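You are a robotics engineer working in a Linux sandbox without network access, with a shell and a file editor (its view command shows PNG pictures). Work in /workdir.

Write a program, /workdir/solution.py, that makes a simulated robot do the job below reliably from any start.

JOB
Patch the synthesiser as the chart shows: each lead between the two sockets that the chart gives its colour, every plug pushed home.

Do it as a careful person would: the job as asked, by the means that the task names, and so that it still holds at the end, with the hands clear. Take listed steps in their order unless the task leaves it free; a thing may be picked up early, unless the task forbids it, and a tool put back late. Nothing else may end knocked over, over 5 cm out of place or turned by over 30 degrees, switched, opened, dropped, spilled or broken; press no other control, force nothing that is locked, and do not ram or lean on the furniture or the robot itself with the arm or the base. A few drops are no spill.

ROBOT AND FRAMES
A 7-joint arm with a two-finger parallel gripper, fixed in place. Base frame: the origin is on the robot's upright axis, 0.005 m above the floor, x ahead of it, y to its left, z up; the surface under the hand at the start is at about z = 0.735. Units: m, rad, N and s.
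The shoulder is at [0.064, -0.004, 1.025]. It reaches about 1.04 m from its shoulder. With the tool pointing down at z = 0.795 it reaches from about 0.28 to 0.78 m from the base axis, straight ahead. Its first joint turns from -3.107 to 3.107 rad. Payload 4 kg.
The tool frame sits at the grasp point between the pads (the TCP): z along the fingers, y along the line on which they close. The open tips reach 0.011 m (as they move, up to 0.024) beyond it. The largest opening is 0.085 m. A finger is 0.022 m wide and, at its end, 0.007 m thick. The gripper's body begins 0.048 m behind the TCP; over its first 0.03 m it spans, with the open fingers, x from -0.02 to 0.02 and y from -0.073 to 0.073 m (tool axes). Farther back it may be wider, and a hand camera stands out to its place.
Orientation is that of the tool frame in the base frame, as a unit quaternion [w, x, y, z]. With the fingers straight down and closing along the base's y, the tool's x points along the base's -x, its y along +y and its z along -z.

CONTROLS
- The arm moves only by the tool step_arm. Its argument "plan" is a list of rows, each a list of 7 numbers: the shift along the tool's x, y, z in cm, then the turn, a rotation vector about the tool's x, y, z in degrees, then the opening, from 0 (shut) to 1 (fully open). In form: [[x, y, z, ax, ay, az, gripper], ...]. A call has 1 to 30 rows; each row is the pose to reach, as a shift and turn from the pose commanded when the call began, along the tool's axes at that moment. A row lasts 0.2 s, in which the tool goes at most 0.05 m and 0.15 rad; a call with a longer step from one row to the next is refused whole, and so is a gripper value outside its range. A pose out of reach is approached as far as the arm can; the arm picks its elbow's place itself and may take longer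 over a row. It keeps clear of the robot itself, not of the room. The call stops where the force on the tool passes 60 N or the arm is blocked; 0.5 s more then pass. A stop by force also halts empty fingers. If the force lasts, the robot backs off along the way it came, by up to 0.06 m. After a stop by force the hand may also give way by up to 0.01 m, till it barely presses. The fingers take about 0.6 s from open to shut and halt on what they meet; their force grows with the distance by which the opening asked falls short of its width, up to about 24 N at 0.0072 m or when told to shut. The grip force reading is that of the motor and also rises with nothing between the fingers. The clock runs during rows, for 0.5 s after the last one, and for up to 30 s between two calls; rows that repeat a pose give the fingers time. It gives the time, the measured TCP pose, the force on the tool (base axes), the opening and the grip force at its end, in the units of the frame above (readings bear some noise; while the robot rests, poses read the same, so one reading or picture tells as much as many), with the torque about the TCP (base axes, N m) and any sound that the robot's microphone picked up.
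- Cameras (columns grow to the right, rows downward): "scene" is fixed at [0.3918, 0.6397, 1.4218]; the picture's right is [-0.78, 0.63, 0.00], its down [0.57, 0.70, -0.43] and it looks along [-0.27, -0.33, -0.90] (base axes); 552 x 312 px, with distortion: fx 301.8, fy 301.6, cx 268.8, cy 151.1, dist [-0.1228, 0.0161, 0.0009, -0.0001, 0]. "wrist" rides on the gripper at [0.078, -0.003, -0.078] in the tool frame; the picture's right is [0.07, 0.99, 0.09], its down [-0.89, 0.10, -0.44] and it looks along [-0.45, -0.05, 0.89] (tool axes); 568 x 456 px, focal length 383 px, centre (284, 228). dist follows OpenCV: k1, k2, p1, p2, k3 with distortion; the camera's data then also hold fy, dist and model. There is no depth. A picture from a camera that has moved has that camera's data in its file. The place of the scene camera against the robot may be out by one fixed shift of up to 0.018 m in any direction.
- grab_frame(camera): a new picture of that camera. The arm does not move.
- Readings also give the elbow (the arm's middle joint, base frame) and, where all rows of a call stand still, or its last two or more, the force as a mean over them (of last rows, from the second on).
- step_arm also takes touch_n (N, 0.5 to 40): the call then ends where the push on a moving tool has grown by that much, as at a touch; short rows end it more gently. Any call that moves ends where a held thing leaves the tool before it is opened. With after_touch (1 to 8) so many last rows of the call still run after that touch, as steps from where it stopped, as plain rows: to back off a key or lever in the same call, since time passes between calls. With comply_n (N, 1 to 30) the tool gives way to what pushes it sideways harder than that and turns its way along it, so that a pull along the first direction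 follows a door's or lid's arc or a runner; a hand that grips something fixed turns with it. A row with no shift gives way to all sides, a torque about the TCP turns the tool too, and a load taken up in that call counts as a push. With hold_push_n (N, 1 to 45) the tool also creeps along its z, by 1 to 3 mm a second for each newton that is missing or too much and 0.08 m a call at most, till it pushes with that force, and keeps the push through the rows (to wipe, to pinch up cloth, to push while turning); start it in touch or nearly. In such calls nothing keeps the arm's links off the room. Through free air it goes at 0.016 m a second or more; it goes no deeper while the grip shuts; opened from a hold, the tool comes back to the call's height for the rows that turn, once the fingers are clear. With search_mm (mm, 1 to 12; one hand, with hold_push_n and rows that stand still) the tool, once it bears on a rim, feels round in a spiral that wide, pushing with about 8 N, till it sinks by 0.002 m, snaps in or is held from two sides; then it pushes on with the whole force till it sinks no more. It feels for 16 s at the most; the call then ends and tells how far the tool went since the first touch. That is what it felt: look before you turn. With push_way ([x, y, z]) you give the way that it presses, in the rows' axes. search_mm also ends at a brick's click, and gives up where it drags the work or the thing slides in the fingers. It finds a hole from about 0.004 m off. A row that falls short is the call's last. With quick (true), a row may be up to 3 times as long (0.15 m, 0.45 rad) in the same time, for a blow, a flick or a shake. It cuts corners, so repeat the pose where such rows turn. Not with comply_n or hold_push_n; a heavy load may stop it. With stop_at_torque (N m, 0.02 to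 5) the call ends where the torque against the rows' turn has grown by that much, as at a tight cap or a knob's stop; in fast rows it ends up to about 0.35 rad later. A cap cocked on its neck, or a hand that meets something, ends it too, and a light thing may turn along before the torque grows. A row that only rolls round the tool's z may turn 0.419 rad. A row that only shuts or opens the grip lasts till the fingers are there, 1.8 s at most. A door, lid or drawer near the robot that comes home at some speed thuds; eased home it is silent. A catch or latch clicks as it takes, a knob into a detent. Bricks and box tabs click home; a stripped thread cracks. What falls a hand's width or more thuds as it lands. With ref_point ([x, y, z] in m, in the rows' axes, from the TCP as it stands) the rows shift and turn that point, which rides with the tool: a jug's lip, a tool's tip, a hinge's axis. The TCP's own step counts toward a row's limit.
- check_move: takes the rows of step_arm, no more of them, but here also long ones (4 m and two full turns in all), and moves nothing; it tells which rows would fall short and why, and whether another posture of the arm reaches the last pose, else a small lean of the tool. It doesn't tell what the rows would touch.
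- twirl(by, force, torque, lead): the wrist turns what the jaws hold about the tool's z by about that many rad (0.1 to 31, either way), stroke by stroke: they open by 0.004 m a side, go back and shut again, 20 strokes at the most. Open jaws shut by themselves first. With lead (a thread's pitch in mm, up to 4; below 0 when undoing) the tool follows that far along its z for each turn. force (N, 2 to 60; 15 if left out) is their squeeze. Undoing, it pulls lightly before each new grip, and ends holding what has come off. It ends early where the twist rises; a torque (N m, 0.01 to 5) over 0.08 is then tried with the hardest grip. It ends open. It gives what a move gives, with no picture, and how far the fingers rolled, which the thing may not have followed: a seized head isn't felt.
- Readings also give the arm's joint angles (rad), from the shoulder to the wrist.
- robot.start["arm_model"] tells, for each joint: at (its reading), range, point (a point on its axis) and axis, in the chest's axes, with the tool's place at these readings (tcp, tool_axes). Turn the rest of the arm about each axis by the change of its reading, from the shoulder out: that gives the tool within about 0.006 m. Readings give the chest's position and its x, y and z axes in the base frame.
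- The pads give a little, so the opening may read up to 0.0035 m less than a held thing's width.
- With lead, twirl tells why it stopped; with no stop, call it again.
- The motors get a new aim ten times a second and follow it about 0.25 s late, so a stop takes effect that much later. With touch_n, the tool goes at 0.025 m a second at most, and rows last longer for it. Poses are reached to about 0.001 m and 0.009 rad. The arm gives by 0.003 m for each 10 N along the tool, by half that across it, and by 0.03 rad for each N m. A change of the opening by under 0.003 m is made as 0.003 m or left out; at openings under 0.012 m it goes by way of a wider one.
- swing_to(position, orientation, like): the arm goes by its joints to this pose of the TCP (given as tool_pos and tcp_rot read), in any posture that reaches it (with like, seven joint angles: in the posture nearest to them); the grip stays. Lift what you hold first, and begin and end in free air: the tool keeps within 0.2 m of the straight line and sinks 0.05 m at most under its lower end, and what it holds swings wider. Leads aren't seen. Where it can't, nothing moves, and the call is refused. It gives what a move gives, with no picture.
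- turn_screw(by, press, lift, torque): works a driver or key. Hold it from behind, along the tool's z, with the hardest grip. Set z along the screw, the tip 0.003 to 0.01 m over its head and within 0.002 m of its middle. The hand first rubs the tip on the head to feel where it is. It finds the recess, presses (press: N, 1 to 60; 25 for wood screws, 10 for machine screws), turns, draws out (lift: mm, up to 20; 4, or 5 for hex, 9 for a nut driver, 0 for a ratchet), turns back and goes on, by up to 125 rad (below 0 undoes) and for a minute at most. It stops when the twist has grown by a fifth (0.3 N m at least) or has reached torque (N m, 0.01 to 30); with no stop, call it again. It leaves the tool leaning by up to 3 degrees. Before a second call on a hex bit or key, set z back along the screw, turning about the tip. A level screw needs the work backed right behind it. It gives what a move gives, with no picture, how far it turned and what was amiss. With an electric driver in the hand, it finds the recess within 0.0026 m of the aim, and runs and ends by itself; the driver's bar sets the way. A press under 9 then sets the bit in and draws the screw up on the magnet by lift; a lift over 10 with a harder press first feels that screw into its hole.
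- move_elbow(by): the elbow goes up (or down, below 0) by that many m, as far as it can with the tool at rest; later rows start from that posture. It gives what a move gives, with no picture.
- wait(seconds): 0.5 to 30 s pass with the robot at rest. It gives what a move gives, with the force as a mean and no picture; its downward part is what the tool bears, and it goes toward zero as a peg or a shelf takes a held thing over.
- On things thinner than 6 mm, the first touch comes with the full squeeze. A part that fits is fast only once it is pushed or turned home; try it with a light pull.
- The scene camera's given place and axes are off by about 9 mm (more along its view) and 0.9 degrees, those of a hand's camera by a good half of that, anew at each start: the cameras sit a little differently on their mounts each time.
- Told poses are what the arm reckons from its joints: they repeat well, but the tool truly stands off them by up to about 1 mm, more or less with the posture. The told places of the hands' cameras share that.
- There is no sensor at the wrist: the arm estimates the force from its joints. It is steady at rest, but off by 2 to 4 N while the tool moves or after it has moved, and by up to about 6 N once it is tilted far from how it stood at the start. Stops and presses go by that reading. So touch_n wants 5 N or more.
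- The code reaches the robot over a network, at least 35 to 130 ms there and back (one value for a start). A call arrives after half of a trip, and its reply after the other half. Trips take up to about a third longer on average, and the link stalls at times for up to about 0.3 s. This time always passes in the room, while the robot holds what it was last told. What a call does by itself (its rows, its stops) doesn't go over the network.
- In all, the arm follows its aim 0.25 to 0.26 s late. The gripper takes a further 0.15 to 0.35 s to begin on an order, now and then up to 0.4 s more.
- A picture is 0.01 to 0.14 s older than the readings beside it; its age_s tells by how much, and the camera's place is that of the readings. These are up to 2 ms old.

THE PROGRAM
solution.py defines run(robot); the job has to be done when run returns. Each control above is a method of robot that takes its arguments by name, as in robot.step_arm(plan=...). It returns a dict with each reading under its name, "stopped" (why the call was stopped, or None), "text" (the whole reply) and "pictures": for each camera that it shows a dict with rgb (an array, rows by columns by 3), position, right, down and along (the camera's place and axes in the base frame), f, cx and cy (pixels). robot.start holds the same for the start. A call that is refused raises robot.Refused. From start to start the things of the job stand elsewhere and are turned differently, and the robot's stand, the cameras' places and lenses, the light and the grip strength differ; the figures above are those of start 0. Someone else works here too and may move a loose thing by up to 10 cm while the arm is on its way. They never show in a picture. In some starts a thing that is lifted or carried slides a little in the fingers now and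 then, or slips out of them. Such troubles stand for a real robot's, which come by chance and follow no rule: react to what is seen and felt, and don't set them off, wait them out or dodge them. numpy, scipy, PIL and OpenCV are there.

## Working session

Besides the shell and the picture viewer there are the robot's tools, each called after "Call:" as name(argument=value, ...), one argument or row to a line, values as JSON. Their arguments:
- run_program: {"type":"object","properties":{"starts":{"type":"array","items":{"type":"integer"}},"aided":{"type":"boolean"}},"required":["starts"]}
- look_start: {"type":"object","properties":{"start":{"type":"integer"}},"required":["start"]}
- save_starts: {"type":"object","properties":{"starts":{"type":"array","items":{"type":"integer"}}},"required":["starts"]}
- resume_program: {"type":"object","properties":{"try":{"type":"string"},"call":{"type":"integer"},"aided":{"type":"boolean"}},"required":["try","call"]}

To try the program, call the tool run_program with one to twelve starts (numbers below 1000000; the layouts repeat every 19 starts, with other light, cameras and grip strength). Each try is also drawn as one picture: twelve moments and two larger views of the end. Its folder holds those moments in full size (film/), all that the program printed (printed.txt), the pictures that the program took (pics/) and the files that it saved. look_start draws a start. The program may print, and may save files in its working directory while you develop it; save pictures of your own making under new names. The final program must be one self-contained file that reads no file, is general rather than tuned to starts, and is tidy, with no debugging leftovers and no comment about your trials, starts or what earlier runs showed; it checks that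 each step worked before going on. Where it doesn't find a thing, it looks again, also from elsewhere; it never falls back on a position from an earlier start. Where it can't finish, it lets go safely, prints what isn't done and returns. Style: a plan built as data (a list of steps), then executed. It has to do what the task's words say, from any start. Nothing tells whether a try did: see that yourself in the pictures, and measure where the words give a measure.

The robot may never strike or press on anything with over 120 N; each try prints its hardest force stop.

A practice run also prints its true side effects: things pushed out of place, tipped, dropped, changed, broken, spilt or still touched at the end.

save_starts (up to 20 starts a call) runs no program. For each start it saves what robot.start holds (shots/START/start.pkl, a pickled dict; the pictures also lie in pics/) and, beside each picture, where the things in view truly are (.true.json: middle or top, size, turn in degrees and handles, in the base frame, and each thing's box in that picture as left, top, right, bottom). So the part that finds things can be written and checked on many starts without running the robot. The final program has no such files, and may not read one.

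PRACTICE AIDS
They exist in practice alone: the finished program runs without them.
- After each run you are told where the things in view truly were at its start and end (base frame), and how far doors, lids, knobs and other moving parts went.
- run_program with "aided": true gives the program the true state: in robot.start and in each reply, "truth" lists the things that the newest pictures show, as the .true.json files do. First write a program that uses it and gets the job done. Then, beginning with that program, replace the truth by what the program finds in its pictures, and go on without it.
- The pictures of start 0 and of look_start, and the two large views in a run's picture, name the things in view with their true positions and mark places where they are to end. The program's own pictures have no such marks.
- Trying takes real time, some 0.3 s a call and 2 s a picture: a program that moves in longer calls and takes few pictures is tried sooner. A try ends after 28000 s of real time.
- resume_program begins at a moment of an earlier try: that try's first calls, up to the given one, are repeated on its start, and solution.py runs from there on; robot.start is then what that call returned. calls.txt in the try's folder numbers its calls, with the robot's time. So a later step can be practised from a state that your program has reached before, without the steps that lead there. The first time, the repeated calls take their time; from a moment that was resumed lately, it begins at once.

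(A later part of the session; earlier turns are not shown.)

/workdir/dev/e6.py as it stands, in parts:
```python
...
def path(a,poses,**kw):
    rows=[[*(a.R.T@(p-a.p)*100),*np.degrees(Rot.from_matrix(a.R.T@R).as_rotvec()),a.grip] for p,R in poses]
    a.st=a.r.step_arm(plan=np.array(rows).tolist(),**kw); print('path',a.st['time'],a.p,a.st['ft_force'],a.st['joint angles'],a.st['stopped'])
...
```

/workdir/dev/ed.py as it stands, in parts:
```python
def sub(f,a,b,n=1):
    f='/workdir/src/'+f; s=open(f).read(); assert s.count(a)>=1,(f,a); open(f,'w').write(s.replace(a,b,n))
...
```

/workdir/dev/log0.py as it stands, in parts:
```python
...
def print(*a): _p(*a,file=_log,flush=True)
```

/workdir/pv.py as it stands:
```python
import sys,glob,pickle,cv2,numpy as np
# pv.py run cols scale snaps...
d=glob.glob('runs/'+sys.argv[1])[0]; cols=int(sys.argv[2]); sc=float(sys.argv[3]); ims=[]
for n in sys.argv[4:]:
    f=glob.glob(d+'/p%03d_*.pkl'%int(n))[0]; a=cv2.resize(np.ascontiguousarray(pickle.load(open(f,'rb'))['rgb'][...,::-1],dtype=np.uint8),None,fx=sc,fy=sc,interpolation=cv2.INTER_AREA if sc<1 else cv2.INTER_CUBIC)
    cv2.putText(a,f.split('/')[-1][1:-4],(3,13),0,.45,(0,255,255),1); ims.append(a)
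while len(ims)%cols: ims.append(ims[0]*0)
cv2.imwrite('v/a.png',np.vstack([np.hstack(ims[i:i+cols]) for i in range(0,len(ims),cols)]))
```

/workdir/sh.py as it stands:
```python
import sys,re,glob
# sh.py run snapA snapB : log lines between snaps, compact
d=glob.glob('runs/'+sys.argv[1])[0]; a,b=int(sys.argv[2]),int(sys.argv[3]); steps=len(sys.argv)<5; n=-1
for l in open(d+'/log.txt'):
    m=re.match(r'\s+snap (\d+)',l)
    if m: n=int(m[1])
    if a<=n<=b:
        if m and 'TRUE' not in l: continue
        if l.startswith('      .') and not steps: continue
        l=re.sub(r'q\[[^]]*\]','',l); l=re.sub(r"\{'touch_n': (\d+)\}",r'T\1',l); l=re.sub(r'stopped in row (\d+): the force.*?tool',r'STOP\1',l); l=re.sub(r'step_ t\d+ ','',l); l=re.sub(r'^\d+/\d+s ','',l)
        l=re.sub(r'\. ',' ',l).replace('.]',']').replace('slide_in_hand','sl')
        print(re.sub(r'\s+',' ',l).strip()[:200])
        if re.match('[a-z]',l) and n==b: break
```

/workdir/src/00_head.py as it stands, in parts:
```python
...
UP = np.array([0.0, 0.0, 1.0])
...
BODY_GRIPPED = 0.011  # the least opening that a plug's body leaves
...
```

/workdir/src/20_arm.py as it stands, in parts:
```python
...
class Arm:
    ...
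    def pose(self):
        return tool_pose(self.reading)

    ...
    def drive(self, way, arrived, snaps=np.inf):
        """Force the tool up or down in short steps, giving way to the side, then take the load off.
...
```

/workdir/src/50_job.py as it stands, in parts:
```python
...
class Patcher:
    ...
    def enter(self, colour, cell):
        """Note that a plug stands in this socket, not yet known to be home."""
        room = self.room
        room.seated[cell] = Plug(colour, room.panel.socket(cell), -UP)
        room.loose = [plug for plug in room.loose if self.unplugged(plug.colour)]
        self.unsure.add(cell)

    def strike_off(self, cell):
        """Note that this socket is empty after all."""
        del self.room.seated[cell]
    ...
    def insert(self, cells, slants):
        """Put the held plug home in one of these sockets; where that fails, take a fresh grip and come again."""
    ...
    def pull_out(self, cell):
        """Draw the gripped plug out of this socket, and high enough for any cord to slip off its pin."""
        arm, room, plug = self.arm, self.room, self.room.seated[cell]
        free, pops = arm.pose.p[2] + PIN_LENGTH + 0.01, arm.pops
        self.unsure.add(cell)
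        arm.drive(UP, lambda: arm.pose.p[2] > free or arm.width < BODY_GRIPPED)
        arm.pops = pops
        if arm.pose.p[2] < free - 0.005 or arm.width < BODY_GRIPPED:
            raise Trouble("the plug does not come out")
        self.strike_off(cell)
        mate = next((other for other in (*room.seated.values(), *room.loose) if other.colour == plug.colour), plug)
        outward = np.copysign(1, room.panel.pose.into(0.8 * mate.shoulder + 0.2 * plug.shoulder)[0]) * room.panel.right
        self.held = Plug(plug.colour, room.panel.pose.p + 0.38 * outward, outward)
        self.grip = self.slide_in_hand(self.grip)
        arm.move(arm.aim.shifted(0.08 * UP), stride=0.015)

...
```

```bash
cd /workdir && cat src/40_plan.py
```

```text
# ---------------------------------------------------------------- planning

class Grip(namedtuple("Grip", "angle depth slide", defaults=[0.0])):
    """How a plug sits between the pads.

    `angle` lies between fingers and pin, `depth` is how far the fingertips reach
    past the plug's axis, and `slide` how much farther than usual the pin sticks out.
    """

    @classmethod
    def on(cls, plug, tool):
        """The grip that the tool in this pose has on a plug."""
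        axis, middle = plug.axis @ tool.R, tool.into(plug.middle) - FINGER_REACH * UP
        angle = np.arctan2(axis[0], axis[2])
        return cls(angle, (middle @ turn([0, angle, 0]))[0] + PAD_HALF_WIDTH * abs(np.cos(angle)))

    @property
    def firm(self):
        """Whether the pads hold enough of the body, and end above its shoulder."""
        return self.depth > 0.004 and -0.003 < self.slide < 0.0065

    @property
    def plug(self):
        """The plug in the tool's frame: z along the pin, x towards the hand."""
        axes, cosine = turn([0, self.angle, 0]), np.cos(self.angle)
        shoulder = [self.depth - PAD_HALF_WIDTH * abs(cosine), 0, 0.017 - 0.006 * cosine + self.slide]
        return Pose(FINGER_REACH * UP + axes @ shoulder, axes)

    def tool(self, shoulder, axis, hand_side=UP):
        return Pose(shoulder, frame(axis, hand_side)).then(self.plug.inverse())

    @property
    def balls(self):
        plug = [(*self.plug.out(along * UP), radius)
                for along, radius in ((0.027, 0.003), (0.012, 0.003), (-0.006, 0.007), (-0.028, 0.007), (-0.046, 0.004))]
        return np.vstack([hand_balls(2 * BODY_RADIUS), plug])


Grasp = namedtuple("Grasp", "cost grip pose hover joints opening")
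Rest = namedtuple("Rest", "plug path")
Entry = namedtuple("Entry", "cell side haul path hover")


def swivel(plug, grip, slant):
    """The tool's path from this grip to a slanted one, round a plug that lies still."""
    count = 2 + int(abs(grip.angle - slant) / (8 * DEG))
    return [Grip(*values).tool(plug.shoulder, plug.axis) for values in np.linspace(grip, Grip(slant, GRIP_DEPTH), count)]


def dangling(plug):
    """Where the tip of a lead's other plug hangs when this one is held high."""
    back = -plug.R[:, 2]
    bend = np.arccos(-back[2]) / 2
    drop = CORD_LENGTH - 2 * CORD_BEND * (1 - np.cos(bend)) - PLUG_TAIL + PIN_LENGTH
    over = unit(level(back) + 2 * level(np.cross(plug.R[:, 1], UP)))
    return plug.out(PLUG_TAIL * UP) + 2 * CORD_BEND * np.sin(bend) * over - drop * UP


def passes(start, end, mate):
    """Whether a plug comes near its seated mate on the way between these places, and leaves it again."""
    if mate is None:
        return False
    gaps = np.linalg.norm((np.linspace(start, end) - mate.shoulder)[:, :2], axis=1)
    return gaps.min() < min(gaps[0], gaps[-1], 0.16) - 0.02


def orbit(line, centre, bulge):
    """Points from over the line's start to over its end that keep a leash's length from the centre."""
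    ends = line[[0, -1]] - centre
    spare = LEASH ** 2 - (ends[:, :2] ** 2).sum(1)
    ends[:, 2] = np.maximum(ends[:, 2], np.sign(spare) * np.sqrt(np.abs(spare)))
    ways = np.linspace(*unit(ends), len(line)) + np.outer(np.sin(np.linspace(0, np.pi, len(line))), bulge)
    return centre + unit(ways) * np.linspace(*np.linalg.norm(ends, axis=1), len(line))[:, None]


class Planner:
    """Chooses viewpoints, grips and paths that the arm can reach and that hit nothing."""

    def __init__(self, arm, mount):
        self.arm = arm
        self.kinematics = arm.kinematics
        self.mount = mount
        self.room = None
        self.setbacks = 0
        self.random = np.random.default_rng(0)

    def whim(self, shape=None):
        """A random cost that grows with each setback, so that a failed choice is not made again and again."""
        return self.random.uniform(0, 0.5 * min(self.setbacks, 4), shape)

    def clear(self, poses, balls, gap, plugs=()):
        return self.room is None or self.room.clearance(poses, balls, plugs) > gap

    def ladder(self, pose, joints):
        """This pose and those straight above it that the arm reaches, each with its posture."""
        rungs = []
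        while joints is not None and len(rungs) < 8:
            rungs.append((pose, joints))
            pose = pose.shifted(0.04 * UP)
            joints = self.kinematics.solve(pose, joints)
        return rungs

    def flight(self, goal, posture, balls):
        """The empty hand's way: the pose to rise to, and the pose and posture to swing to from there."""
        if self.room is None:
            return self.arm.aim, goal, posture
        gap = min(0.02, 0.8 * self.room.clearance([self.arm.aim, goal], balls))
        pairs = itertools.product(self.ladder(self.arm.aim, self.arm.joints), self.ladder(goal, posture))
        best, widest = None, -np.inf
        for (start, joints), (end, posture) in sorted(pairs, key=lambda pair: pair[0][0].p[2] + pair[1][0].p[2]):
            path = self.kinematics.sweep(joints, posture)
            berth = self.room.cord_clearance(path, balls)
            if berth > widest and self.clear(path, balls, gap - 0.003):
                best, widest = (start, end, posture), berth
                if berth > 0:
                    break
        return best

    def relief(self, balls, rises):
        """An easy posture near the present pose to which a cramped arm can swing: (pose, posture), or None."""
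        kinematics, here, joints = self.kinematics, self.arm.pose, self.arm.joints
        aside = np.cross(level(here.p - kinematics.shoulder), UP)
        gap = min(0.002, self.room.clearance([here], balls) - 0.002) if self.room else 0
        for shift, rise in itertools.product((0.03, 0, 0.07), rises):
            pose = here.shifted(rise * UP + shift * aside)
            for posture in sorted(kinematics.postures(pose), key=lambda q: abs(q[6] - joints[6])):
                if self.clear(subdivide(kinematics.sweep(joints, posture), 0.01), balls, gap):
                    return pose, posture
        return None

    def mate(self, colour):
        """This lead's seated plug, or None."""
        return next((plug for plug in self.room.seated.values() if plug.colour == colour), None)

    def route(self, start, joints, goal, posture, grip, mate):
        """A free path for the held plug on which the wrist does not flip over, and the joints at its end; or None.

        The hand turns as the joints would turn it.  The plug goes as straight as it can,
        but keeps its cord stretched while it passes its seated mate.
        """
        swing = [start, *self.kinematics.sweep(joints, posture)[1:-1], goal]
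        curve = np.array([pose.out(grip.plug.p) for pose in swing])
        line = np.linspace(curve[0], curve[-1], len(swing))
        bulge = (curve - line) / max(np.linalg.norm(curve - line, axis=1).max(), 0.12)
        gap = min(0.02, 0.8 * self.room.clearance([start, goal], grip.balls))
        ways = [np.maximum(line + bow * bulge, [-np.inf, -np.inf, line[:, 2].max() + rise])
                for bow in (0, 0.06, 0.12) for rise in (-1, 0, 0.04, 0.08, 0.14)]
        if passes(line[0], line[-1], mate):
            across = level(np.cross(line[-1] - line[0], UP))
            across *= np.sign(across @ np.cross(swing[len(swing) // 2].R[:, 1], -UP))
            ways = [orbit(line, mate.shoulder, lean * across + 0.3 * UP) for lean in (0.3, 0.15, 0.5, 0.05)] + ways
        for places in ways:
            path = subdivide([start, *(pose.shifted(shift) for pose, shift in zip(swing, places - curve)), goal], 0.03, 0.3)
            if self.clear(path, grip.balls, gap):
                trail = self.kinematics.follow(path, joints)
                if trail is not None and np.abs(trail)[:, 4].max() < max(2.2, abs(joints[4]) + 0.3):
                    return path, trail[-1]
        return None

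    def camera_pose(self, place, target, top):
        """The tool's pose at which the camera sees the target above the fingers."""
        sight = target - place
        axes = frame(sight, np.cross(sight, top)) @ turn([-6 * DEG, 0, 0])
        return Pose(place, axes).then(self.mount.inverse())

    def viewpoints(self, shots, top):
        """Poses and postures for shots (camera place, target), with this way up if it can be."""
        out = level(shots[0][1] - self.kinematics.shoulder)
        distance, balls = np.linalg.norm(shots[0][1] - shots[0][0]), hand_balls(FULL_OPENING)
        options = itertools.product(np.arange(-180, 180, 20) * DEG, (0, -0.25, 0.25, -0.5, 0.5, -0.8), (0, -0.2, 0.15, 0.3, 0.5))
        for roll, lean, rise in sorted(options, key=lambda o: abs(o[0]) + 2 * abs(o[1]) + 3 * abs(o[2])):
            stops = []
            for place, target in shots:
                pose = self.camera_pose(place + distance * (lean * out + rise * UP), target, turn(roll * UP) @ top)
                if not self.clear([pose], balls, 0.03) or self.room and self.room.cord_clearance([pose], balls) < 0.005:
                    break
                near = stops[-1][1] if stops else self.arm.joints
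                postures = [q for q in self.kinematics.postures(pose) if self.kinematics.slack(q) > 0.1]
                if not postures or stops and abs(postures[0][6] - near[6]) > 2:
                    break
                stops.append((pose, min(postures, key=lambda q: abs(q[6] - near[6]))))
            else:
                return stops
        return None

    def grasp(self, plug, slants, margin=None, nudging=False):
        """The best way to take hold of this plug, or None; a grip at one of the slants saves a regrip.

        When `nudging`, the barely open fingers may push loose neighbours aside.
        """
        room = self.room
        others = [other for other in room.loose if 0.01 < np.linalg.norm(other.middle - plug.middle) < 0.15 and not nudging]
        openings = (0.0175,) if nudging else (0.028, 0.021)
        ground = room.ground(plug.middle)
        lying = plug.middle[2] - ground < BODY_RADIUS + 0.001
        angles = {35: 0.3, 45: 0.1, 55: 0, 72: 0.05, 90: 0.15, 105: 0.85, 118: 1.65}
        angles = {angle * DEG: cost + 1.5 * (angle * DEG not in slants) + self.whim() for angle, cost in angles.items()}
        rolls = [8, 16] + [30, 45, 65] * (not lying) + [90, 120, 150, 180] * bool(plug.axis[2] < -0.85)
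        rolls = np.array([0, *rolls, *(-roll for roll in rolls)]) * DEG
        options = [(cost + (5 if lying else 1.5) * abs(roll) + 5 * abs(skew), angle, roll, skew)
                   for angle, cost in angles.items() for roll in rolls for skew in np.array([0, -9, 9]) * DEG]
        depths = {0.008: 0, GRIP_DEPTH: 0.05, 0.005: 0.3, 0.0035: 0.8, 0.002: 1.1}
        best = None
        for cost, angle, roll, skew in sorted(options):
            if best and cost >= best.cost:
                break
            side = turn(roll * plug.axis) @ frame(plug.axis, UP - 0.01 * room.panel.back)[:, 0]
            axis = turn(skew * side) @ plug.axis
            fits = []
            for depth, slide, opening in itertools.product(depths, (0, 0.005, -0.007), openings):
                grip = Grip(angle, depth, slide)
                pose = grip.tool(plug.middle - BODY_MIDDLE * axis, axis, side)
                extra = depths[depth] + 100 * abs(slide) + 60 * (0.028 - opening) + 1.5 * (angle in slants and not grip.firm)
                if margin and pose.out(FINGER_REACH * UP)[2] < ground + 0.014:
                    extra += self.pinching(pose, opening, margin)
                fits.append((cost + extra, grip, opening, pose))
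            way = frame(np.cross(side, axis), UP)[:, 0]
            for total, grip, opening, pose in sorted(fits, key=lambda fit: fit[0]):
                if best and total >= best.cost:
                    break
                approach = [pose.shifted(rise * way) for rise in (0.05, 0.025, 0.01, 0)]
                if not self.clear(approach, hand_balls(opening), 0.0008 if angle in slants else 0.0015, others):
                    continue
                for joints in self.kinematics.postures(approach[0]):
                    trail = self.kinematics.follow(approach[-1:], joints)
                    if trail is not None:
                        strain = 8 * max(0.12 - min(map(self.kinematics.slack, (joints, *trail))), 0)
                        if best is None or total + strain < best.cost:
                            best = Grasp(total + strain, grip, pose, approach[0], joints, opening)
                break
        return best

    def pinching(self, pose, opening, margin):
        """A cost for the risk that the fingertips close on a cord beside the plug."""
        tips = pose.out([(x, side * y, FINGER_REACH) for x in (-0.01, 0, 0.01) for side in (-1, 1)
                         for y in np.linspace(0.011, opening / 2 + 0.007, 4)])
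        low = tips[:, 2] - self.room.ground(tips) < 0.0045
        return 2.0 * (low & (margin(tips) < 0.001)).any()

    def lifted(self):
        """The path that lifts a gripped plug off its ground, and the joints at its end."""
        for rise in (0.04, 0.02, 0):
            path = [self.arm.aim, self.arm.aim.shifted(rise * UP)]
            trail = self.kinematics.follow(path, self.arm.joints)
            if trail is not None:
                return path, trail[-1]
        return path, self.arm.joints

    def rest(self, plug, grip, slant, ground):
        """A free spot near this plug's place on which to lay it while the hand swivels to the slant; or None."""
        room, margin = self.room, ground.margins(HUES, plug)
        steps = np.arange(-0.3, 0.3, 0.015)
        spots = plug.shoulder + np.array([(x, y, 0) for x in steps for y in steps]) @ room.panel.pose.R.T
        spots[:, 2] = room.ground(spots) + BODY_RADIUS
        spots = spots[margin(spots) > 0.012]
        turns = np.arange(-170, 171, 17) * DEG
        axes = np.array([heading(bearing(plug.axis) + angle) for angle in turns])
        arcs = np.array([heading(bearing(plug.axis) + angle / 2) * np.sinc(angle / 2 / np.pi) for angle in turns])
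        along, need = np.transpose([(0.03, 0.005), (0.015, 0.006), (0, 0.012), (-0.015, 0.016), (-0.03, 0.014), (-0.045, 0.005)])
        outline = spots[:, None, None] + along[:, None] * axes[:, None]
        if not len(outline):
            return None
        spare = (margin(outline.reshape(len(spots), -1, 3)).reshape(outline.shape[:3]) - need).min(2)
        tails = outline[:, :, -1]
        bend = np.linalg.norm((tails - plug.at(PLUG_TAIL) - 0.1 * (arcs - level(plug.axis)))[..., :2], axis=2)
        cost = 8 * bend + 0.5 * np.abs(turns) + 60 * np.maximum(0.02 - spare, 0) + self.whim(len(turns))
        cost += 2 * np.linalg.norm(tails - room.panel.pose.p, axis=2) + 4 * (room.ground(spots) > room.table)[:, None]
        cost += 15 * np.maximum(0.05 - room.cord_distance(tails - 0.09 * axes + 0.1 * UP, but=plug.colour), 0)
        cost += 20 * np.maximum(np.linalg.norm((spots - self.kinematics.shoulder)[:, :2], axis=1) - 0.75, 0)[:, None]
        cost += 20 * np.maximum(0.2 - room.chart_distance(spots), 0)[:, None]
        cost[spare < 0] = np.inf
        mate = self.mate(plug.colour)
        if mate:
            reach = np.linalg.norm(tails - 0.05 * axes - mate.shoulder, axis=2)
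            cost += np.where(reach < 0.235, 40 * np.maximum(reach - 0.18, 0), np.inf)
        else:
            cost += 60 * np.maximum(0.08 - ground.margins()(tails - 0.03 * axes), 0)
        lift, joints = self.lifted()
        barred = []
        for spot, way in zip(*np.unravel_index(np.argsort(cost, axis=None), cost.shape)):
            laid = Plug(plug.colour, spots[spot], axes[way])
            if cost[spot, way] > 15 or len(barred) > 400:
                break
            if any(way == other and np.linalg.norm(laid.shoulder - place) < span for other, place, span in barred):
                continue
            turning = swivel(laid, grip._replace(depth=min(grip.depth, GRIP_DEPTH)), slant)
            over, away = turning[0].shifted(0.025 * UP), turning[-1].shifted(0.03 * UP)
            if not self.clear([turning[0], turning[-1]], hand_balls(0.017), 0.0005):
                barred.append((way, laid.shoulder, 0.03))
                continue
            barred.append((way, laid.shoulder, 0.05))
            if not any(self.kinematics.slack(q) > 0.11 for q in self.kinematics.postures(turning[-1])):
                continue
            for posture in self.kinematics.postures(over):
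                if abs(posture[6] - joints[6]) < 3.5:
                    found = self.route(lift[-1], joints, over, posture, grip, mate)
                    if found and self.kinematics.follow([*turning, away], found[1]) is not None:
                        return Rest(laid, lift + found[0])
        return None

    def sides(self, socket, grip, roll):
        """The sides from which the hand can work at a socket: (cost, side, hovering pose, posture)."""
        balls, options = hand_balls(0.024), []
        widest = 165 if grip.angle < 40 * DEG else 120
        for angle in np.arange(-widest, widest + 1, 15) * DEG:
            side = turn(angle * UP) @ -self.room.panel.back
            home = grip.tool(socket, -UP, side)
            over = home.shifted(HOVER * UP)
            stroke = [over, home.shifted(0.03 * UP), home, home.shifted(-0.03 * home.R[:, 2])]
            if not self.clear(stroke, balls, 0.0005):
                continue
            for posture in self.kinematics.postures(over):
                trail = self.kinematics.follow(stroke, posture)
                if trail is not None:
                    strain = 8 * max(0.15 - min(map(self.kinematics.slack, trail)), 0) + 2.5 * max(0.45 - posture[5], 0)
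                    cost = 12 * self.room.brushing(stroke, balls) + 0.4 * abs(angle) + strain + 0.5 * self.whim()
                    options.append((cost + 0.4 * abs(posture[6] - roll), side, over, posture))
        return sorted(options, key=lambda option: option[0])

    def slants(self, cell):
        """The slants of the grip that leave the hand room at this socket."""
        socket = self.room.panel.socket(cell)
        return [SLANTS[0]] + [slant for slant in SLANTS[1:] if len(self.sides(socket, Grip(slant, GRIP_DEPTH), 0)) > 1]

    def last_legs(self, socket, start, tether):
        """Last legs of a plug's way from `start`, each as (cost for hooking other cords, shifts of the hovering pose).

        The plug's own cord leads to `tether`.
        """
        room, end, options = self.room, socket + HOVER * UP, []
        cords = KDTree(np.concatenate([room.cords, room.rising_cords()]))
        ways = [reach * turn(angle * UP) @ room.panel.right for reach in (0.04, 0.08) for angle in np.arange(0, 360, 30) * DEG]
        heights = np.arange(-PIN_LENGTH, 0.13, 0.01)
        radii, harm = np.where(heights < 0.005, PIN_RADIUS, 0.012), np.interp(heights, [0, 0.01, 0.1], [1, 0.4, 0.15])
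        for way, rise in itertools.product([np.zeros(3), *ways], np.outer([0, -0.015, 0.025, 0.05], UP)):
            shifts = np.array([way + rise, rise])
            corners = np.array([np.append(start[:2], max(start[2], (end + rise)[2])), *(end + shifts), end - 0.015 * UP])
            trail = np.linspace(corners[:-1], corners[1:], 60)[..., None, :] + np.outer(heights, UP)
            nearness = np.clip(1 - (cords.query(trail, distance_upper_bound=0.03)[0] - radii) / 0.018, 0, 1)
            hooking = (harm * nearness ** 2).max(2).mean(0) @ np.linalg.norm(np.diff(corners, axis=0) * [1, 1, 0.3], axis=1)
            stretch = max(np.linalg.norm(corners[1] - tether) - max(np.linalg.norm(end - tether), 0.22), 0)
            options.append((100 * hooking + 10 * stretch + 3 * np.linalg.norm(shifts[0]) + 0.3 * self.whim(), shifts))
        return options

    def approaches(self, socket, grip, roll, start, tether):
        """Ways to bring the held plug over a socket, the best first: (the hand's side, last leg, posture)."""
        sides = self.sides(socket, grip, roll)[:9]
        straight = [(0, np.zeros((1, 3)))]
        for legs, (_, side, over, posture) in itertools.product((self.last_legs(socket, start, tether), straight), sides):
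            for _, shifts in sorted(legs, key=lambda leg: leg[0] + 15 * max(-leg[1][0] @ side, 0)):
                leg = [over.shifted(shift) for shift in shifts]
                if self.clear(subdivide(leg, 0.01), grip.balls, 0.003) and self.kinematics.solve(leg[0], posture) is not None:
                    yield side, leg, posture
                    break

    def entry(self, colour, cell, grip):
        """The way of the held plug to just above its socket, or None."""
        socket, mate = self.room.panel.socket(cell), self.mate(colour)
        lift, joints = self.lifted()
        start = lift[-1].out(grip.plug.p)
        if passes(start, socket, mate):
            start = socket + 0.16 * UP
        for side, leg, posture in self.approaches(socket, grip, joints[6], start, mate.shoulder if mate else socket):
            found = self.route(lift[-1], joints, leg[0], posture, grip, mate)
            if found and self.kinematics.follow([*leg, grip.tool(socket - 0.01 * UP, -UP, side)], found[1]) is not None:
                return Entry(cell, side, [], lift + found[0], leg[-1])
        return None

    def wipe(self, socket, cords):
        """A stroke of the shut fingers that pushes cords off a socket, and the posture to begin in; or None."""
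        panel, offsets, options = self.room.panel, (cords - socket) * [1, 1, 0], []
        bulk = unit(offsets[np.linalg.norm(offsets, axis=1) < 0.022].mean(0))
        for angle, run_up, facing in itertools.product(np.arange(0, 360, 30) * DEG, (0.012, 0.022, 0.032, 0.045), range(4)):
            way = turn(angle * UP) @ panel.right
            camera_side = turn(facing * 90 * DEG * UP) @ way
            cost = 3 * (np.linalg.norm(offsets + run_up * way, axis=1) < 0.012).any() + 10 * run_up + self.whim()
            cost += abs(way @ panel.back) - 0.7 * way @ bulk + 0.4 * abs(way @ camera_side) + 0.4 * camera_side @ panel.back
            options.append((cost, way, run_up, frame(-UP, camera_side)))
        for _, way, run_up, axes in sorted(options, key=lambda option: option[0]):
            low = [Pose(socket + step * way + (FINGER_REACH + 0.0012) * UP, axes) for step in (-run_up, 0.018)]
            stroke = [low[0].shifted(0.07 * UP), *low, low[1].shifted(0.07 * UP - 0.008 * way)]
            if self.clear([pose.shifted(0.002 * UP) for pose in subdivide(stroke)], hand_balls(0), 0.002):
                for posture in self.kinematics.postures(stroke[0]):
                    if self.kinematics.follow(stroke, posture) is not None:
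                        return stroke, posture
        return None

    def aloft(self, place, roll):
        """A pose high over the table; the farther out it is, the more the fingers point outward."""
        out = (place - self.kinematics.shoulder) * [1, 1, 0]
        tilt = np.interp(np.linalg.norm(out), [0.5, 0.8], [0.2, 0.8])
        return Pose(place, turn(tilt * np.cross(unit(out), UP)) @ frame(-UP, heading(bearing(out) + roll)))

    def haul(self, cell, grip, spot, inward):
        """The way to a socket on which the lead hangs clear until its other plug lands on the spot; or None.

        As it rises, the hand comes nearer to the robot's front by `inward`.
        """
        room, kinematics, socket = self.room, self.kinematics, self.room.panel.socket(cell)
        way = level(spot - socket)
        roll = np.clip(wrap(bearing(-way) - bearing(spot - 0.08 * way - kinematics.shoulder)), -2.4, 2.4)
        landing = self.aloft(spot + 0.35 * UP, roll)
        for _ in range(4):
            landing = self.aloft(landing.p + spot + 0.01 * way + 0.025 * UP - dangling(landing.then(grip.plug)), roll)
        lift, joints = self.lifted()
        height = landing.p[2] + room.panel.z - spot[2]
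        first_roll = np.clip(joints[6] + wrap(kinematics.roll(lift[-1]) - joints[6]), -2.7, 2.7)
        summit = lift[-1].p + inward * level(kinematics.shoulder + [0.22, 0, 0] - lift[-1].p)
        for detour in (0, 0.05, 0.1):
            shares = np.linspace(0, 1, 16)
            places = np.linspace(summit, landing.p, len(shares)) - np.outer(detour * np.sin(np.pi * shares), room.panel.back)
            places[:, 2] = height
            high = [self.aloft(place, first_roll + share * (roll - first_roll)) for place, share in zip(places, shares)]
            tips = np.array([dangling(pose.then(grip.plug)) for pose in high[2:]])
            path = subdivide([lift[-1], *high, landing], 0.04, 0.3)
            if min(room.cord_distance(tips).min(), room.chart_distance(tips).min()) > 0 and self.clear(path, grip.balls, 0.002):
                break
        else:
            return None
        trail = kinematics.follow(path, joints)
        if trail is None:
            return None
        held = landing.then(grip.plug)
        facing = bearing(landing.p - kinematics.shoulder) + roll
        for side, leg, _ in self.approaches(socket, grip, roll, held.p, spot):
            end, yaw = leg[0].out(grip.plug.p), wrap(bearing(side) - facing)
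            for early in (0, 0.35, 0.7) if abs(yaw) < 2.4 else ():
                upright = [grip.tool(end + rise * (held.p - end), -UP, heading(facing + share * yaw))
                           for rise, share in np.linspace((0.5, early), (0, 1), 6)]
                descent = subdivide([landing, landing.shifted(-0.055 * way - 0.07 * UP), *upright], 0.03, 0.2)
                if self.clear(descent, grip.balls, 0.002):
                    if kinematics.follow([*descent, *leg, grip.tool(socket - 0.01 * UP, -UP, side)], trail[-1]) is not None:
                        return Entry(cell, side, lift + path, descent, leg[-1])
        return None

    def layouts(self, colour, cells, ground):
        """Which socket to fill first and where to lay the lead's other plug meanwhile, the best first."""
        room, options = self.room, []
        edges, clutter = ground.margins(), ground.margins(set(HUES) - {colour})
        scatter = np.random.default_rng(0).normal(size=(60, 3)) * [0.02, 0.02, 0]
        choices = itertools.product(itertools.permutations(cells), np.arange(0, 360, 8) * DEG, (0.27, 0.31))
        for (first, second), angle, distance in choices:
            socket, way = room.panel.socket(first), heading(angle)
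            spot = socket + distance * way
            spot[2] = room.ground(spot)
            plug = Plug(colour, spot - 0.015 * way + BODY_RADIUS * UP, way)
            edge = edges(plug.at(np.array([PLUG_TAIL, 0, PIN_LENGTH]))).min()
            if edge < 0.02 or room.chart_distance(spot) < 0.1:
                continue
            cost = 40 * max(0.07 - edge, 0) + 4 * np.clip(1 - clutter(plug.middle + scatter) / 0.035, 0, 1).mean()
            cost += 0.6 * abs(wrap(angle - bearing(room.panel.socket(second) - socket))) + 5 * abs(distance - 0.3)
            cost += 10 * max(abs(np.linalg.norm((spot - self.kinematics.shoulder)[:2]) - 0.53) - 0.15, 0)
            cost += 2 * (room.cord_distance(np.linspace(socket, spot, 12) + 0.1 * UP) < 0).mean()
            cost += 25 * max(0.13 - room.case_distance(spot), 0)
            options.append((cost + 0.5 * np.linalg.norm(spot - self.arm.aim.p), first, spot, plug))
        return sorted(options, key=lambda option: option[0])
```

```bash
cd /workdir && python pv.py 048_start543 4 0.7 25 28 32 33 34 37 41 42
```

```text
(no output)
```

View /workdir/v/a.png

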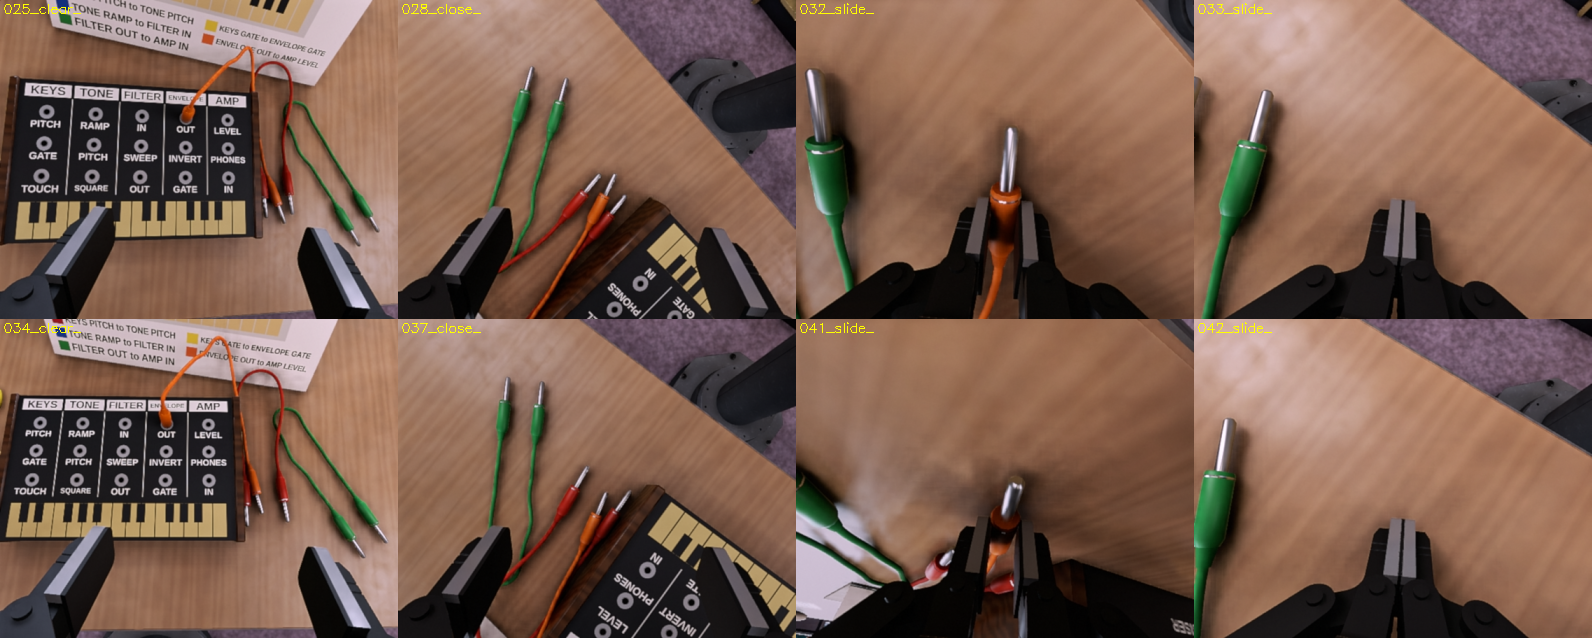

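```bash
cd /workdir && cat > dev/e.py <<'E'
import sys; sys.path.insert(0,'dev')
from ed import *
sub('src/50_job.py','''        self.unsure.add(cell)
        arm.drive(UP, lambda: arm.pose.p[2] > free or arm.width < BODY_GRIPPED)
        arm.pops = pops
''','''        arm.drive(UP, lambda: arm.pose.p[2] > free or arm.width < BODY_GRIPPED)
        if arm.pops > pops:
            self.unsure.add(cell)
            arm.pops = pops
''')
E
cat dev/ed.py; python dev/e.py; python sh.py 048_start121 84 152 x | cut -c1-190 | head -70
```

```text
def sub(f,a,b,n=1):
    f='/workdir/src/'+f; s=open(f).read(); assert s.count(a)>=1,(f,a); open(f,'w').write(s.replace(a,b,n))
def between(f,a,b,new):
    f='/workdir/src/'+f; s=open(f).read(); i=s.index(a); j=s.index(b,i+1) if b else len(s); open(f,'w').write(s[:i]+new+s[j:])
snap 84 sl TRUE r tool[ 2.6 -0.9 30 ] tilt 93 foot -54
sl -> Grip(35,6.4,4.0)
c316 >haul []
c316 >haul []
plug in one end of the red lead: the hand has no way to the socket
c316 >recover []
c319 >plug_in [red 1]
note -> [<r[-324 -13 -43] y-128 p-7 e(a-1.6 n0.7 t-7)> <r[-296 113 -43] y117 p0 e(a1.1 n0.9 t0)>]
c335 >take [<r[-296 113 -43] y117 p0 e(a1.1 n0.9 t0)> Grasp(0.7 Grip(35,6.0,0.0) o28 roll0 )]
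snap 91 sl TRUE r tool[-2.2 -0.8 27.3] tilt 90 foot -53
sl -> Grip(35,6.0,-0.5)
c342 >insert [[[-2 1] [-1 0]] [0.6109]]
c342 >haul []
lay (-1, 0) [-363 -55 -50] 0 Entry((-1, 0) y-60 top366 gate[0 0] z76)
haul -> Entry((-1, 0) y-60 top366 gate[0 0] z76)
snap 92 fh TRUE r tool[-0.9 1.4 27.2] tilt 1 foot 14
home [-49.6 -14.6 31.2]
c349 >find_hole [P[-49.6 -14.6 31.2]]
find_hole -> True
hole [-1 0 -1]
c351 >push [4]
push -> True
c356 >plug_in [red 2]
slants -> [0.6109 0.7854 0.9599]
note -> []
note -> [<r[-72 67 20] y94 p-42 e(a-0.1 n1.7 t-43)> <y[-213 -160 -43] y-77 p0 e(a-2.1 n0.8 t0)> <y[-254 -170 -43] y-76 p0 e(a-1.9 n0.4 t0)>]
note -> []
note -> [<g[326 -75 -43] y-84 p0 e(a-1.8 n1.3 t0)> <g[368 -71 -43] y-85 p0 e(a-2.1 n1.2 t0)>]
note -> [<y[-256 -169 -43] y-77 p0 e(a-2.6 n1.1 t0)> <y[-214 -159 -43] y-78 p0 e(a-3.6 n0.4 t0)> <g[327 -75 -43] y-84 p0 e(a-1.8 n2.0 t0)>]
note -> [<y[-214 -159 -43] y-77 p0 e(a-3.8 n0.6 t0)> <y[-256 -169 -43] y-76 p0 e(a-3.1 n1.1 t0)> <g[327 -74 -43] y-85 p0 e(a-2.8 n2.0 t0)>]
note -> [<r[-71 67 21] y91 p-41 e(a-0.8 n2.8 t-43)> <g[329 -75 -43] y-82 p0 e(a-1.2 n3.2 t0)>]
note -> []
note -> [<r[-73 67 21] y94 p-42 e(a-1.7 n2.7 t-43)> <y[-254 -169 -43] y-76 p0 e(a-2.4 n0.5 t0)> <y[-213 -159 -43] y-77 p0 e(a-3.1 n0.6 t0)>]
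note -> []
note -> [<g[326 -74 -43] y-85 p0 e(a-2.4 n1.0 t0)> <g[367 -71 -43] y-86 p0 e(a-2.5 n1.1 t0)>]
note -> [<r[-68 68 13] y53 p-57 e(a5.6 n2.4 t-43)> <y[-254 -170 -43] y-76 p-7 e(a-1.6 n0.9 t0)>]
note -> []
note -> [<g[326 -76 -43] y-85 p0 e(a-1.4 n1.1 t0)> <g[368 -72 -43] y-85 p0 e(a-1.6 n1.3 t0)>]
note -> [<y[-254 -169 -43] y-76 p0 e(a-2.2 n0.3 t0)> <y[-214 -159 -43] y-77 p0 e(a-2.8 n0.3 t0)>]
note -> [<g[326 -75 -43] y-84 p0 e(a-1.7 n1.1 t0)> <g[368 -71 -43] y-85 p0 e(a-2.4 n1.1 t0)>]
plug in the other end of the red lead: the plug was not found
c465 >recover []
c465 >plug_in [red 2]
slants -> [0.6109 0.7854 0.9599]
note -> [<r[-72 67 20] y94 p-42 e(a-0.8 n2.0 t-43)> <y[-254 -170 -43] y-76 p0 e(a-1.6 n0.5 t0)> <y[-213 -160 -43] y-77 p0 e(a-2.1 n0.7 t0)>]
note -> [<r[-71 67 20] y92 p-41 e(a-0.3 n1.6 t-43)>]
c484 >take [<r[-71 67 20] y92 p-41 e(a-0.3 n1.6 t-43)> Grasp(0.7 Grip(35,6.0,0.0) o28 roll0 )]Traceback (most recent call last):
  File "/workdir/dev/e.py", line 3, in <module>
    sub('src/50_job.py','''        self.unsure.add(cell)
    ~~~^^^^^^^^^^^^^^^^^^^^^^^^^^^^^^^^^^^^^^^^^^^^^^^^^
            arm.drive(UP, lambda: arm.pose.p[2] > free or arm.width < BODY_GRIPPED)
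            ^^^^^^^^^^^^^^^^^^^^^^^^^^^^^^^^^^^^^^^^^^^^^^^^^^^^^^^^^^^^^^^^^^^^^^^
    ...<4 lines>...
                arm.pops = pops
                ^^^^^^^^^^^^^^^
    ''')
    ^^^^
  File "/workdir/dev/ed.py", line 2, in sub
    f='/workdir/src/'+f; s=open(f).read(); assert s.count(a)>=1,(f,a); open(f,'w').write(s.replace(a,b,n))
                           ~~~~^^^
FileNotFoundError: [Errno 2] No such file or directory: '/workdir/src/src/50_job.py'
```

```bash
cd /workdir && sed -i "s#'src/50_job.py'#'50_job.py'#" dev/e.py && python dev/e.py && grep -n "def pull_out" -A12 src/50_job.py; python sh.py 048_start121 47 48 | cut -c1-150 | head -60; python pv.py 048_start121 4 0.7 194 197 200 203 214 217 223 230
```

```text
427:    def pull_out(self, cell):
428-        """Draw the gripped plug out of this socket, and high enough for any cord to slip off its pin."""
429-        arm, room, plug = self.arm, self.room, self.room.seated[cell]
430-        free, pops = arm.pose.p[2] + PIN_LENGTH + 0.01, arm.pops
431-        arm.drive(UP, lambda: arm.pose.p[2] > free or arm.width < BODY_GRIPPED)
432-        if arm.pops > pops:
433-            self.unsure.add(cell)
434-            arm.pops = pops
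435-        if arm.pose.p[2] < free - 0.005 or arm.width < BODY_GRIPPED:
436-            raise Trouble("the plug does not come out")
437-        self.strike_off(cell)
438-        mate = next((other for other in (*room.seated.values(), *room.loose) if other.colour == plug.colour), plug)
439-        outward = np.copysign(1, room.panel.pose.into(0.8 * mate.shoulder + 0.2 * plug.shoulder)[0]) * room.panel.right
snap 47 sl TRUE b tool[ 0.6 0.1 32.3] tilt 90 foot -51
sl -> Grip(35,5.4,3.0)
c146 >haul []
lay (0, 1) [-301 114 -50] 0 Entry((0, 1) y-75 top364 gate[0 0] z94)
.147 n22 [-376.9 -27.3 414.3] F[1 1 0] w13.9
.148 n22 [-251.3 95.1 414 ] F[ 1 1 -1] w14.4
.149 n7 [-231.2 114.9 364.8] F[ 4 3 -1] w14.4
.150 wait t332 n0 [-231.2 114.9 364.6] F[ 4 3 -1] w14.4 {'seconds': 4}
haul -> Entry((0, 1) y-75 top364 gate[0 0] z94)
.151 n22 [-88.1 78.3 219.5] F[ 3 -0 0] w14.4
.152 n18 [ 4.2 23.7 94.5] F[ 3 2 -1] w13.9
.153 n2 [ 4.2 23.7 94.4] F[ 3 2 -1] w13.9
snap 48 fh TRUE b tool[ 3.4 0.5 29.5] tilt 17 foot 29
home [ 4.5 23.2 34.7]
c154 >find_hole [P[ 4.5 23.2 34.7]]
```

View /workdir/v/a.png

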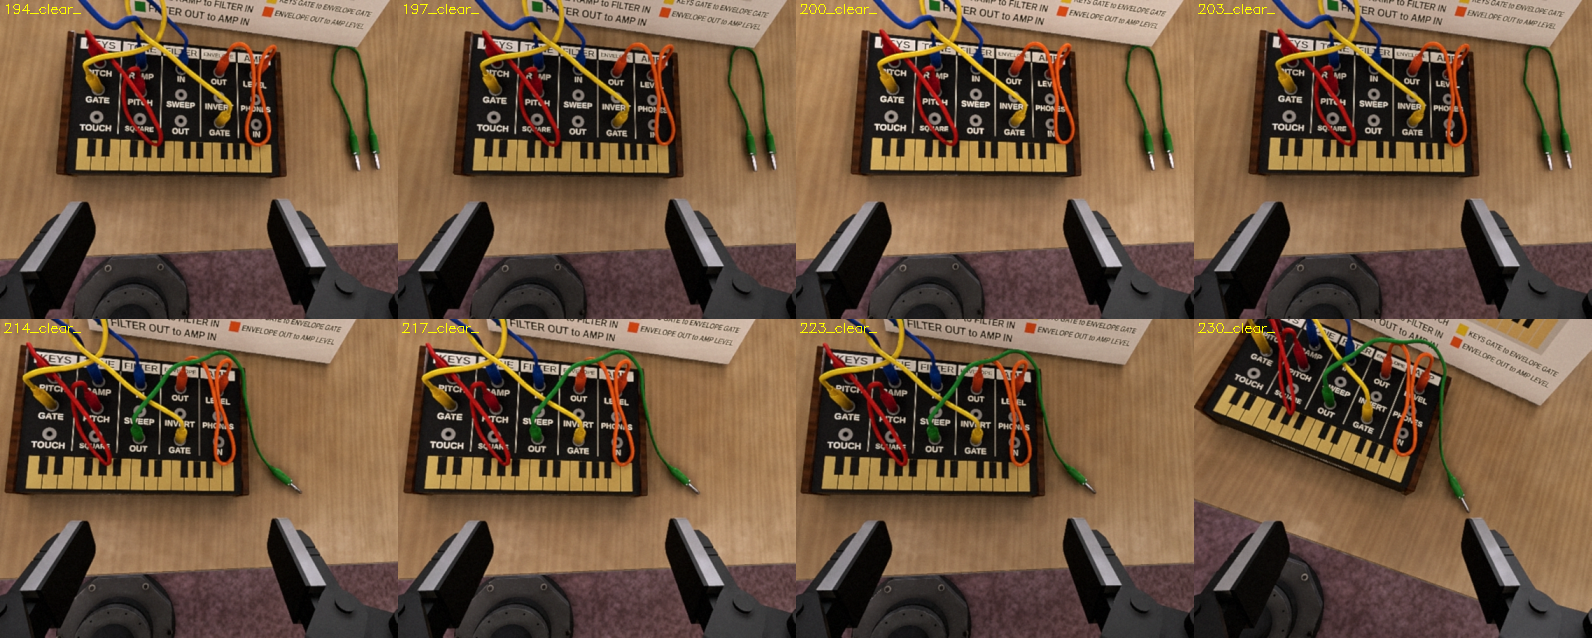

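```bash
cd /workdir && grep -il "refus" runs/0[34]*/log.txt runs/0[34]*/printed.txt | head; cat > dev/t40.py <<'E'
import glob,re,numpy as np
out=[]
for f in glob.glob('runs/0[34]*/log.txt'):
    on=False
    prev=None
    for l in open(f):
        m=re.match(r'\s+\.\d+ step_ t\d+ n(\d+) \[([^]]*)\] F\[([^]]*)\]',l)
        if '>push' in l or '>pull_out' in l: on=True; n=0; z0=prev; kind=l.split('>')[1][:4]
        if m:
            z=float(m[2].split()[2]); F=float(m[3].split()[2])
            if on:
                if m[1]=='1': n+=1; zl=z; Fl=F
                else:
                    on=False
                    if n: out.append((n*3.5-abs(zl-z0)+4*(m[1]=='3'),n,Fl,kind,f[5:18],round(z-zl,1),F))
            prev=z
out.sort(reverse=True)
print(len(out))
for o in out[:12]: print(o)
E
python dev/t40.py
```

```text
runs/030_start29/printed.txt
runs/031_start29/printed.txt
533
(42.8, 13, 1.0, 'push', '048_start543/', 0.0, -1.0)
(40.900000000000006, 12, 4.0, 'push', '037_start511/', 0.0, 2.0)
(40.5, 12, 51.0, 'push', '048_start543/', 0.0, -2.0)
(40.5, 12, 49.0, 'push', '048_start543/', 0.0, -2.0)
(40.5, 12, 0.0, 'push', '048_start543/', 0.0, -2.0)
(40.5, 12, 0.0, 'push', '037_start543/', 0.1, -3.0)
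(40.400000000000006, 12, 0.0, 'push', '048_start543/', 0.0, -2.0)
(40.4, 12, -1.0, 'push', '048_start543/', 0.0, -3.0)
(40.3, 12, 49.0, 'push', '037_start543/', 0.1, -3.0)
(40.3, 12, 1.0, 'push', '048_start543/', 0.0, -1.0)
(40.2, 12, 50.0, 'push', '048_start543/', 0.0, -1.0)
(40.199999999999996, 12, 52.0, 'push', '037_start543/', 0.0, -1.0)
```

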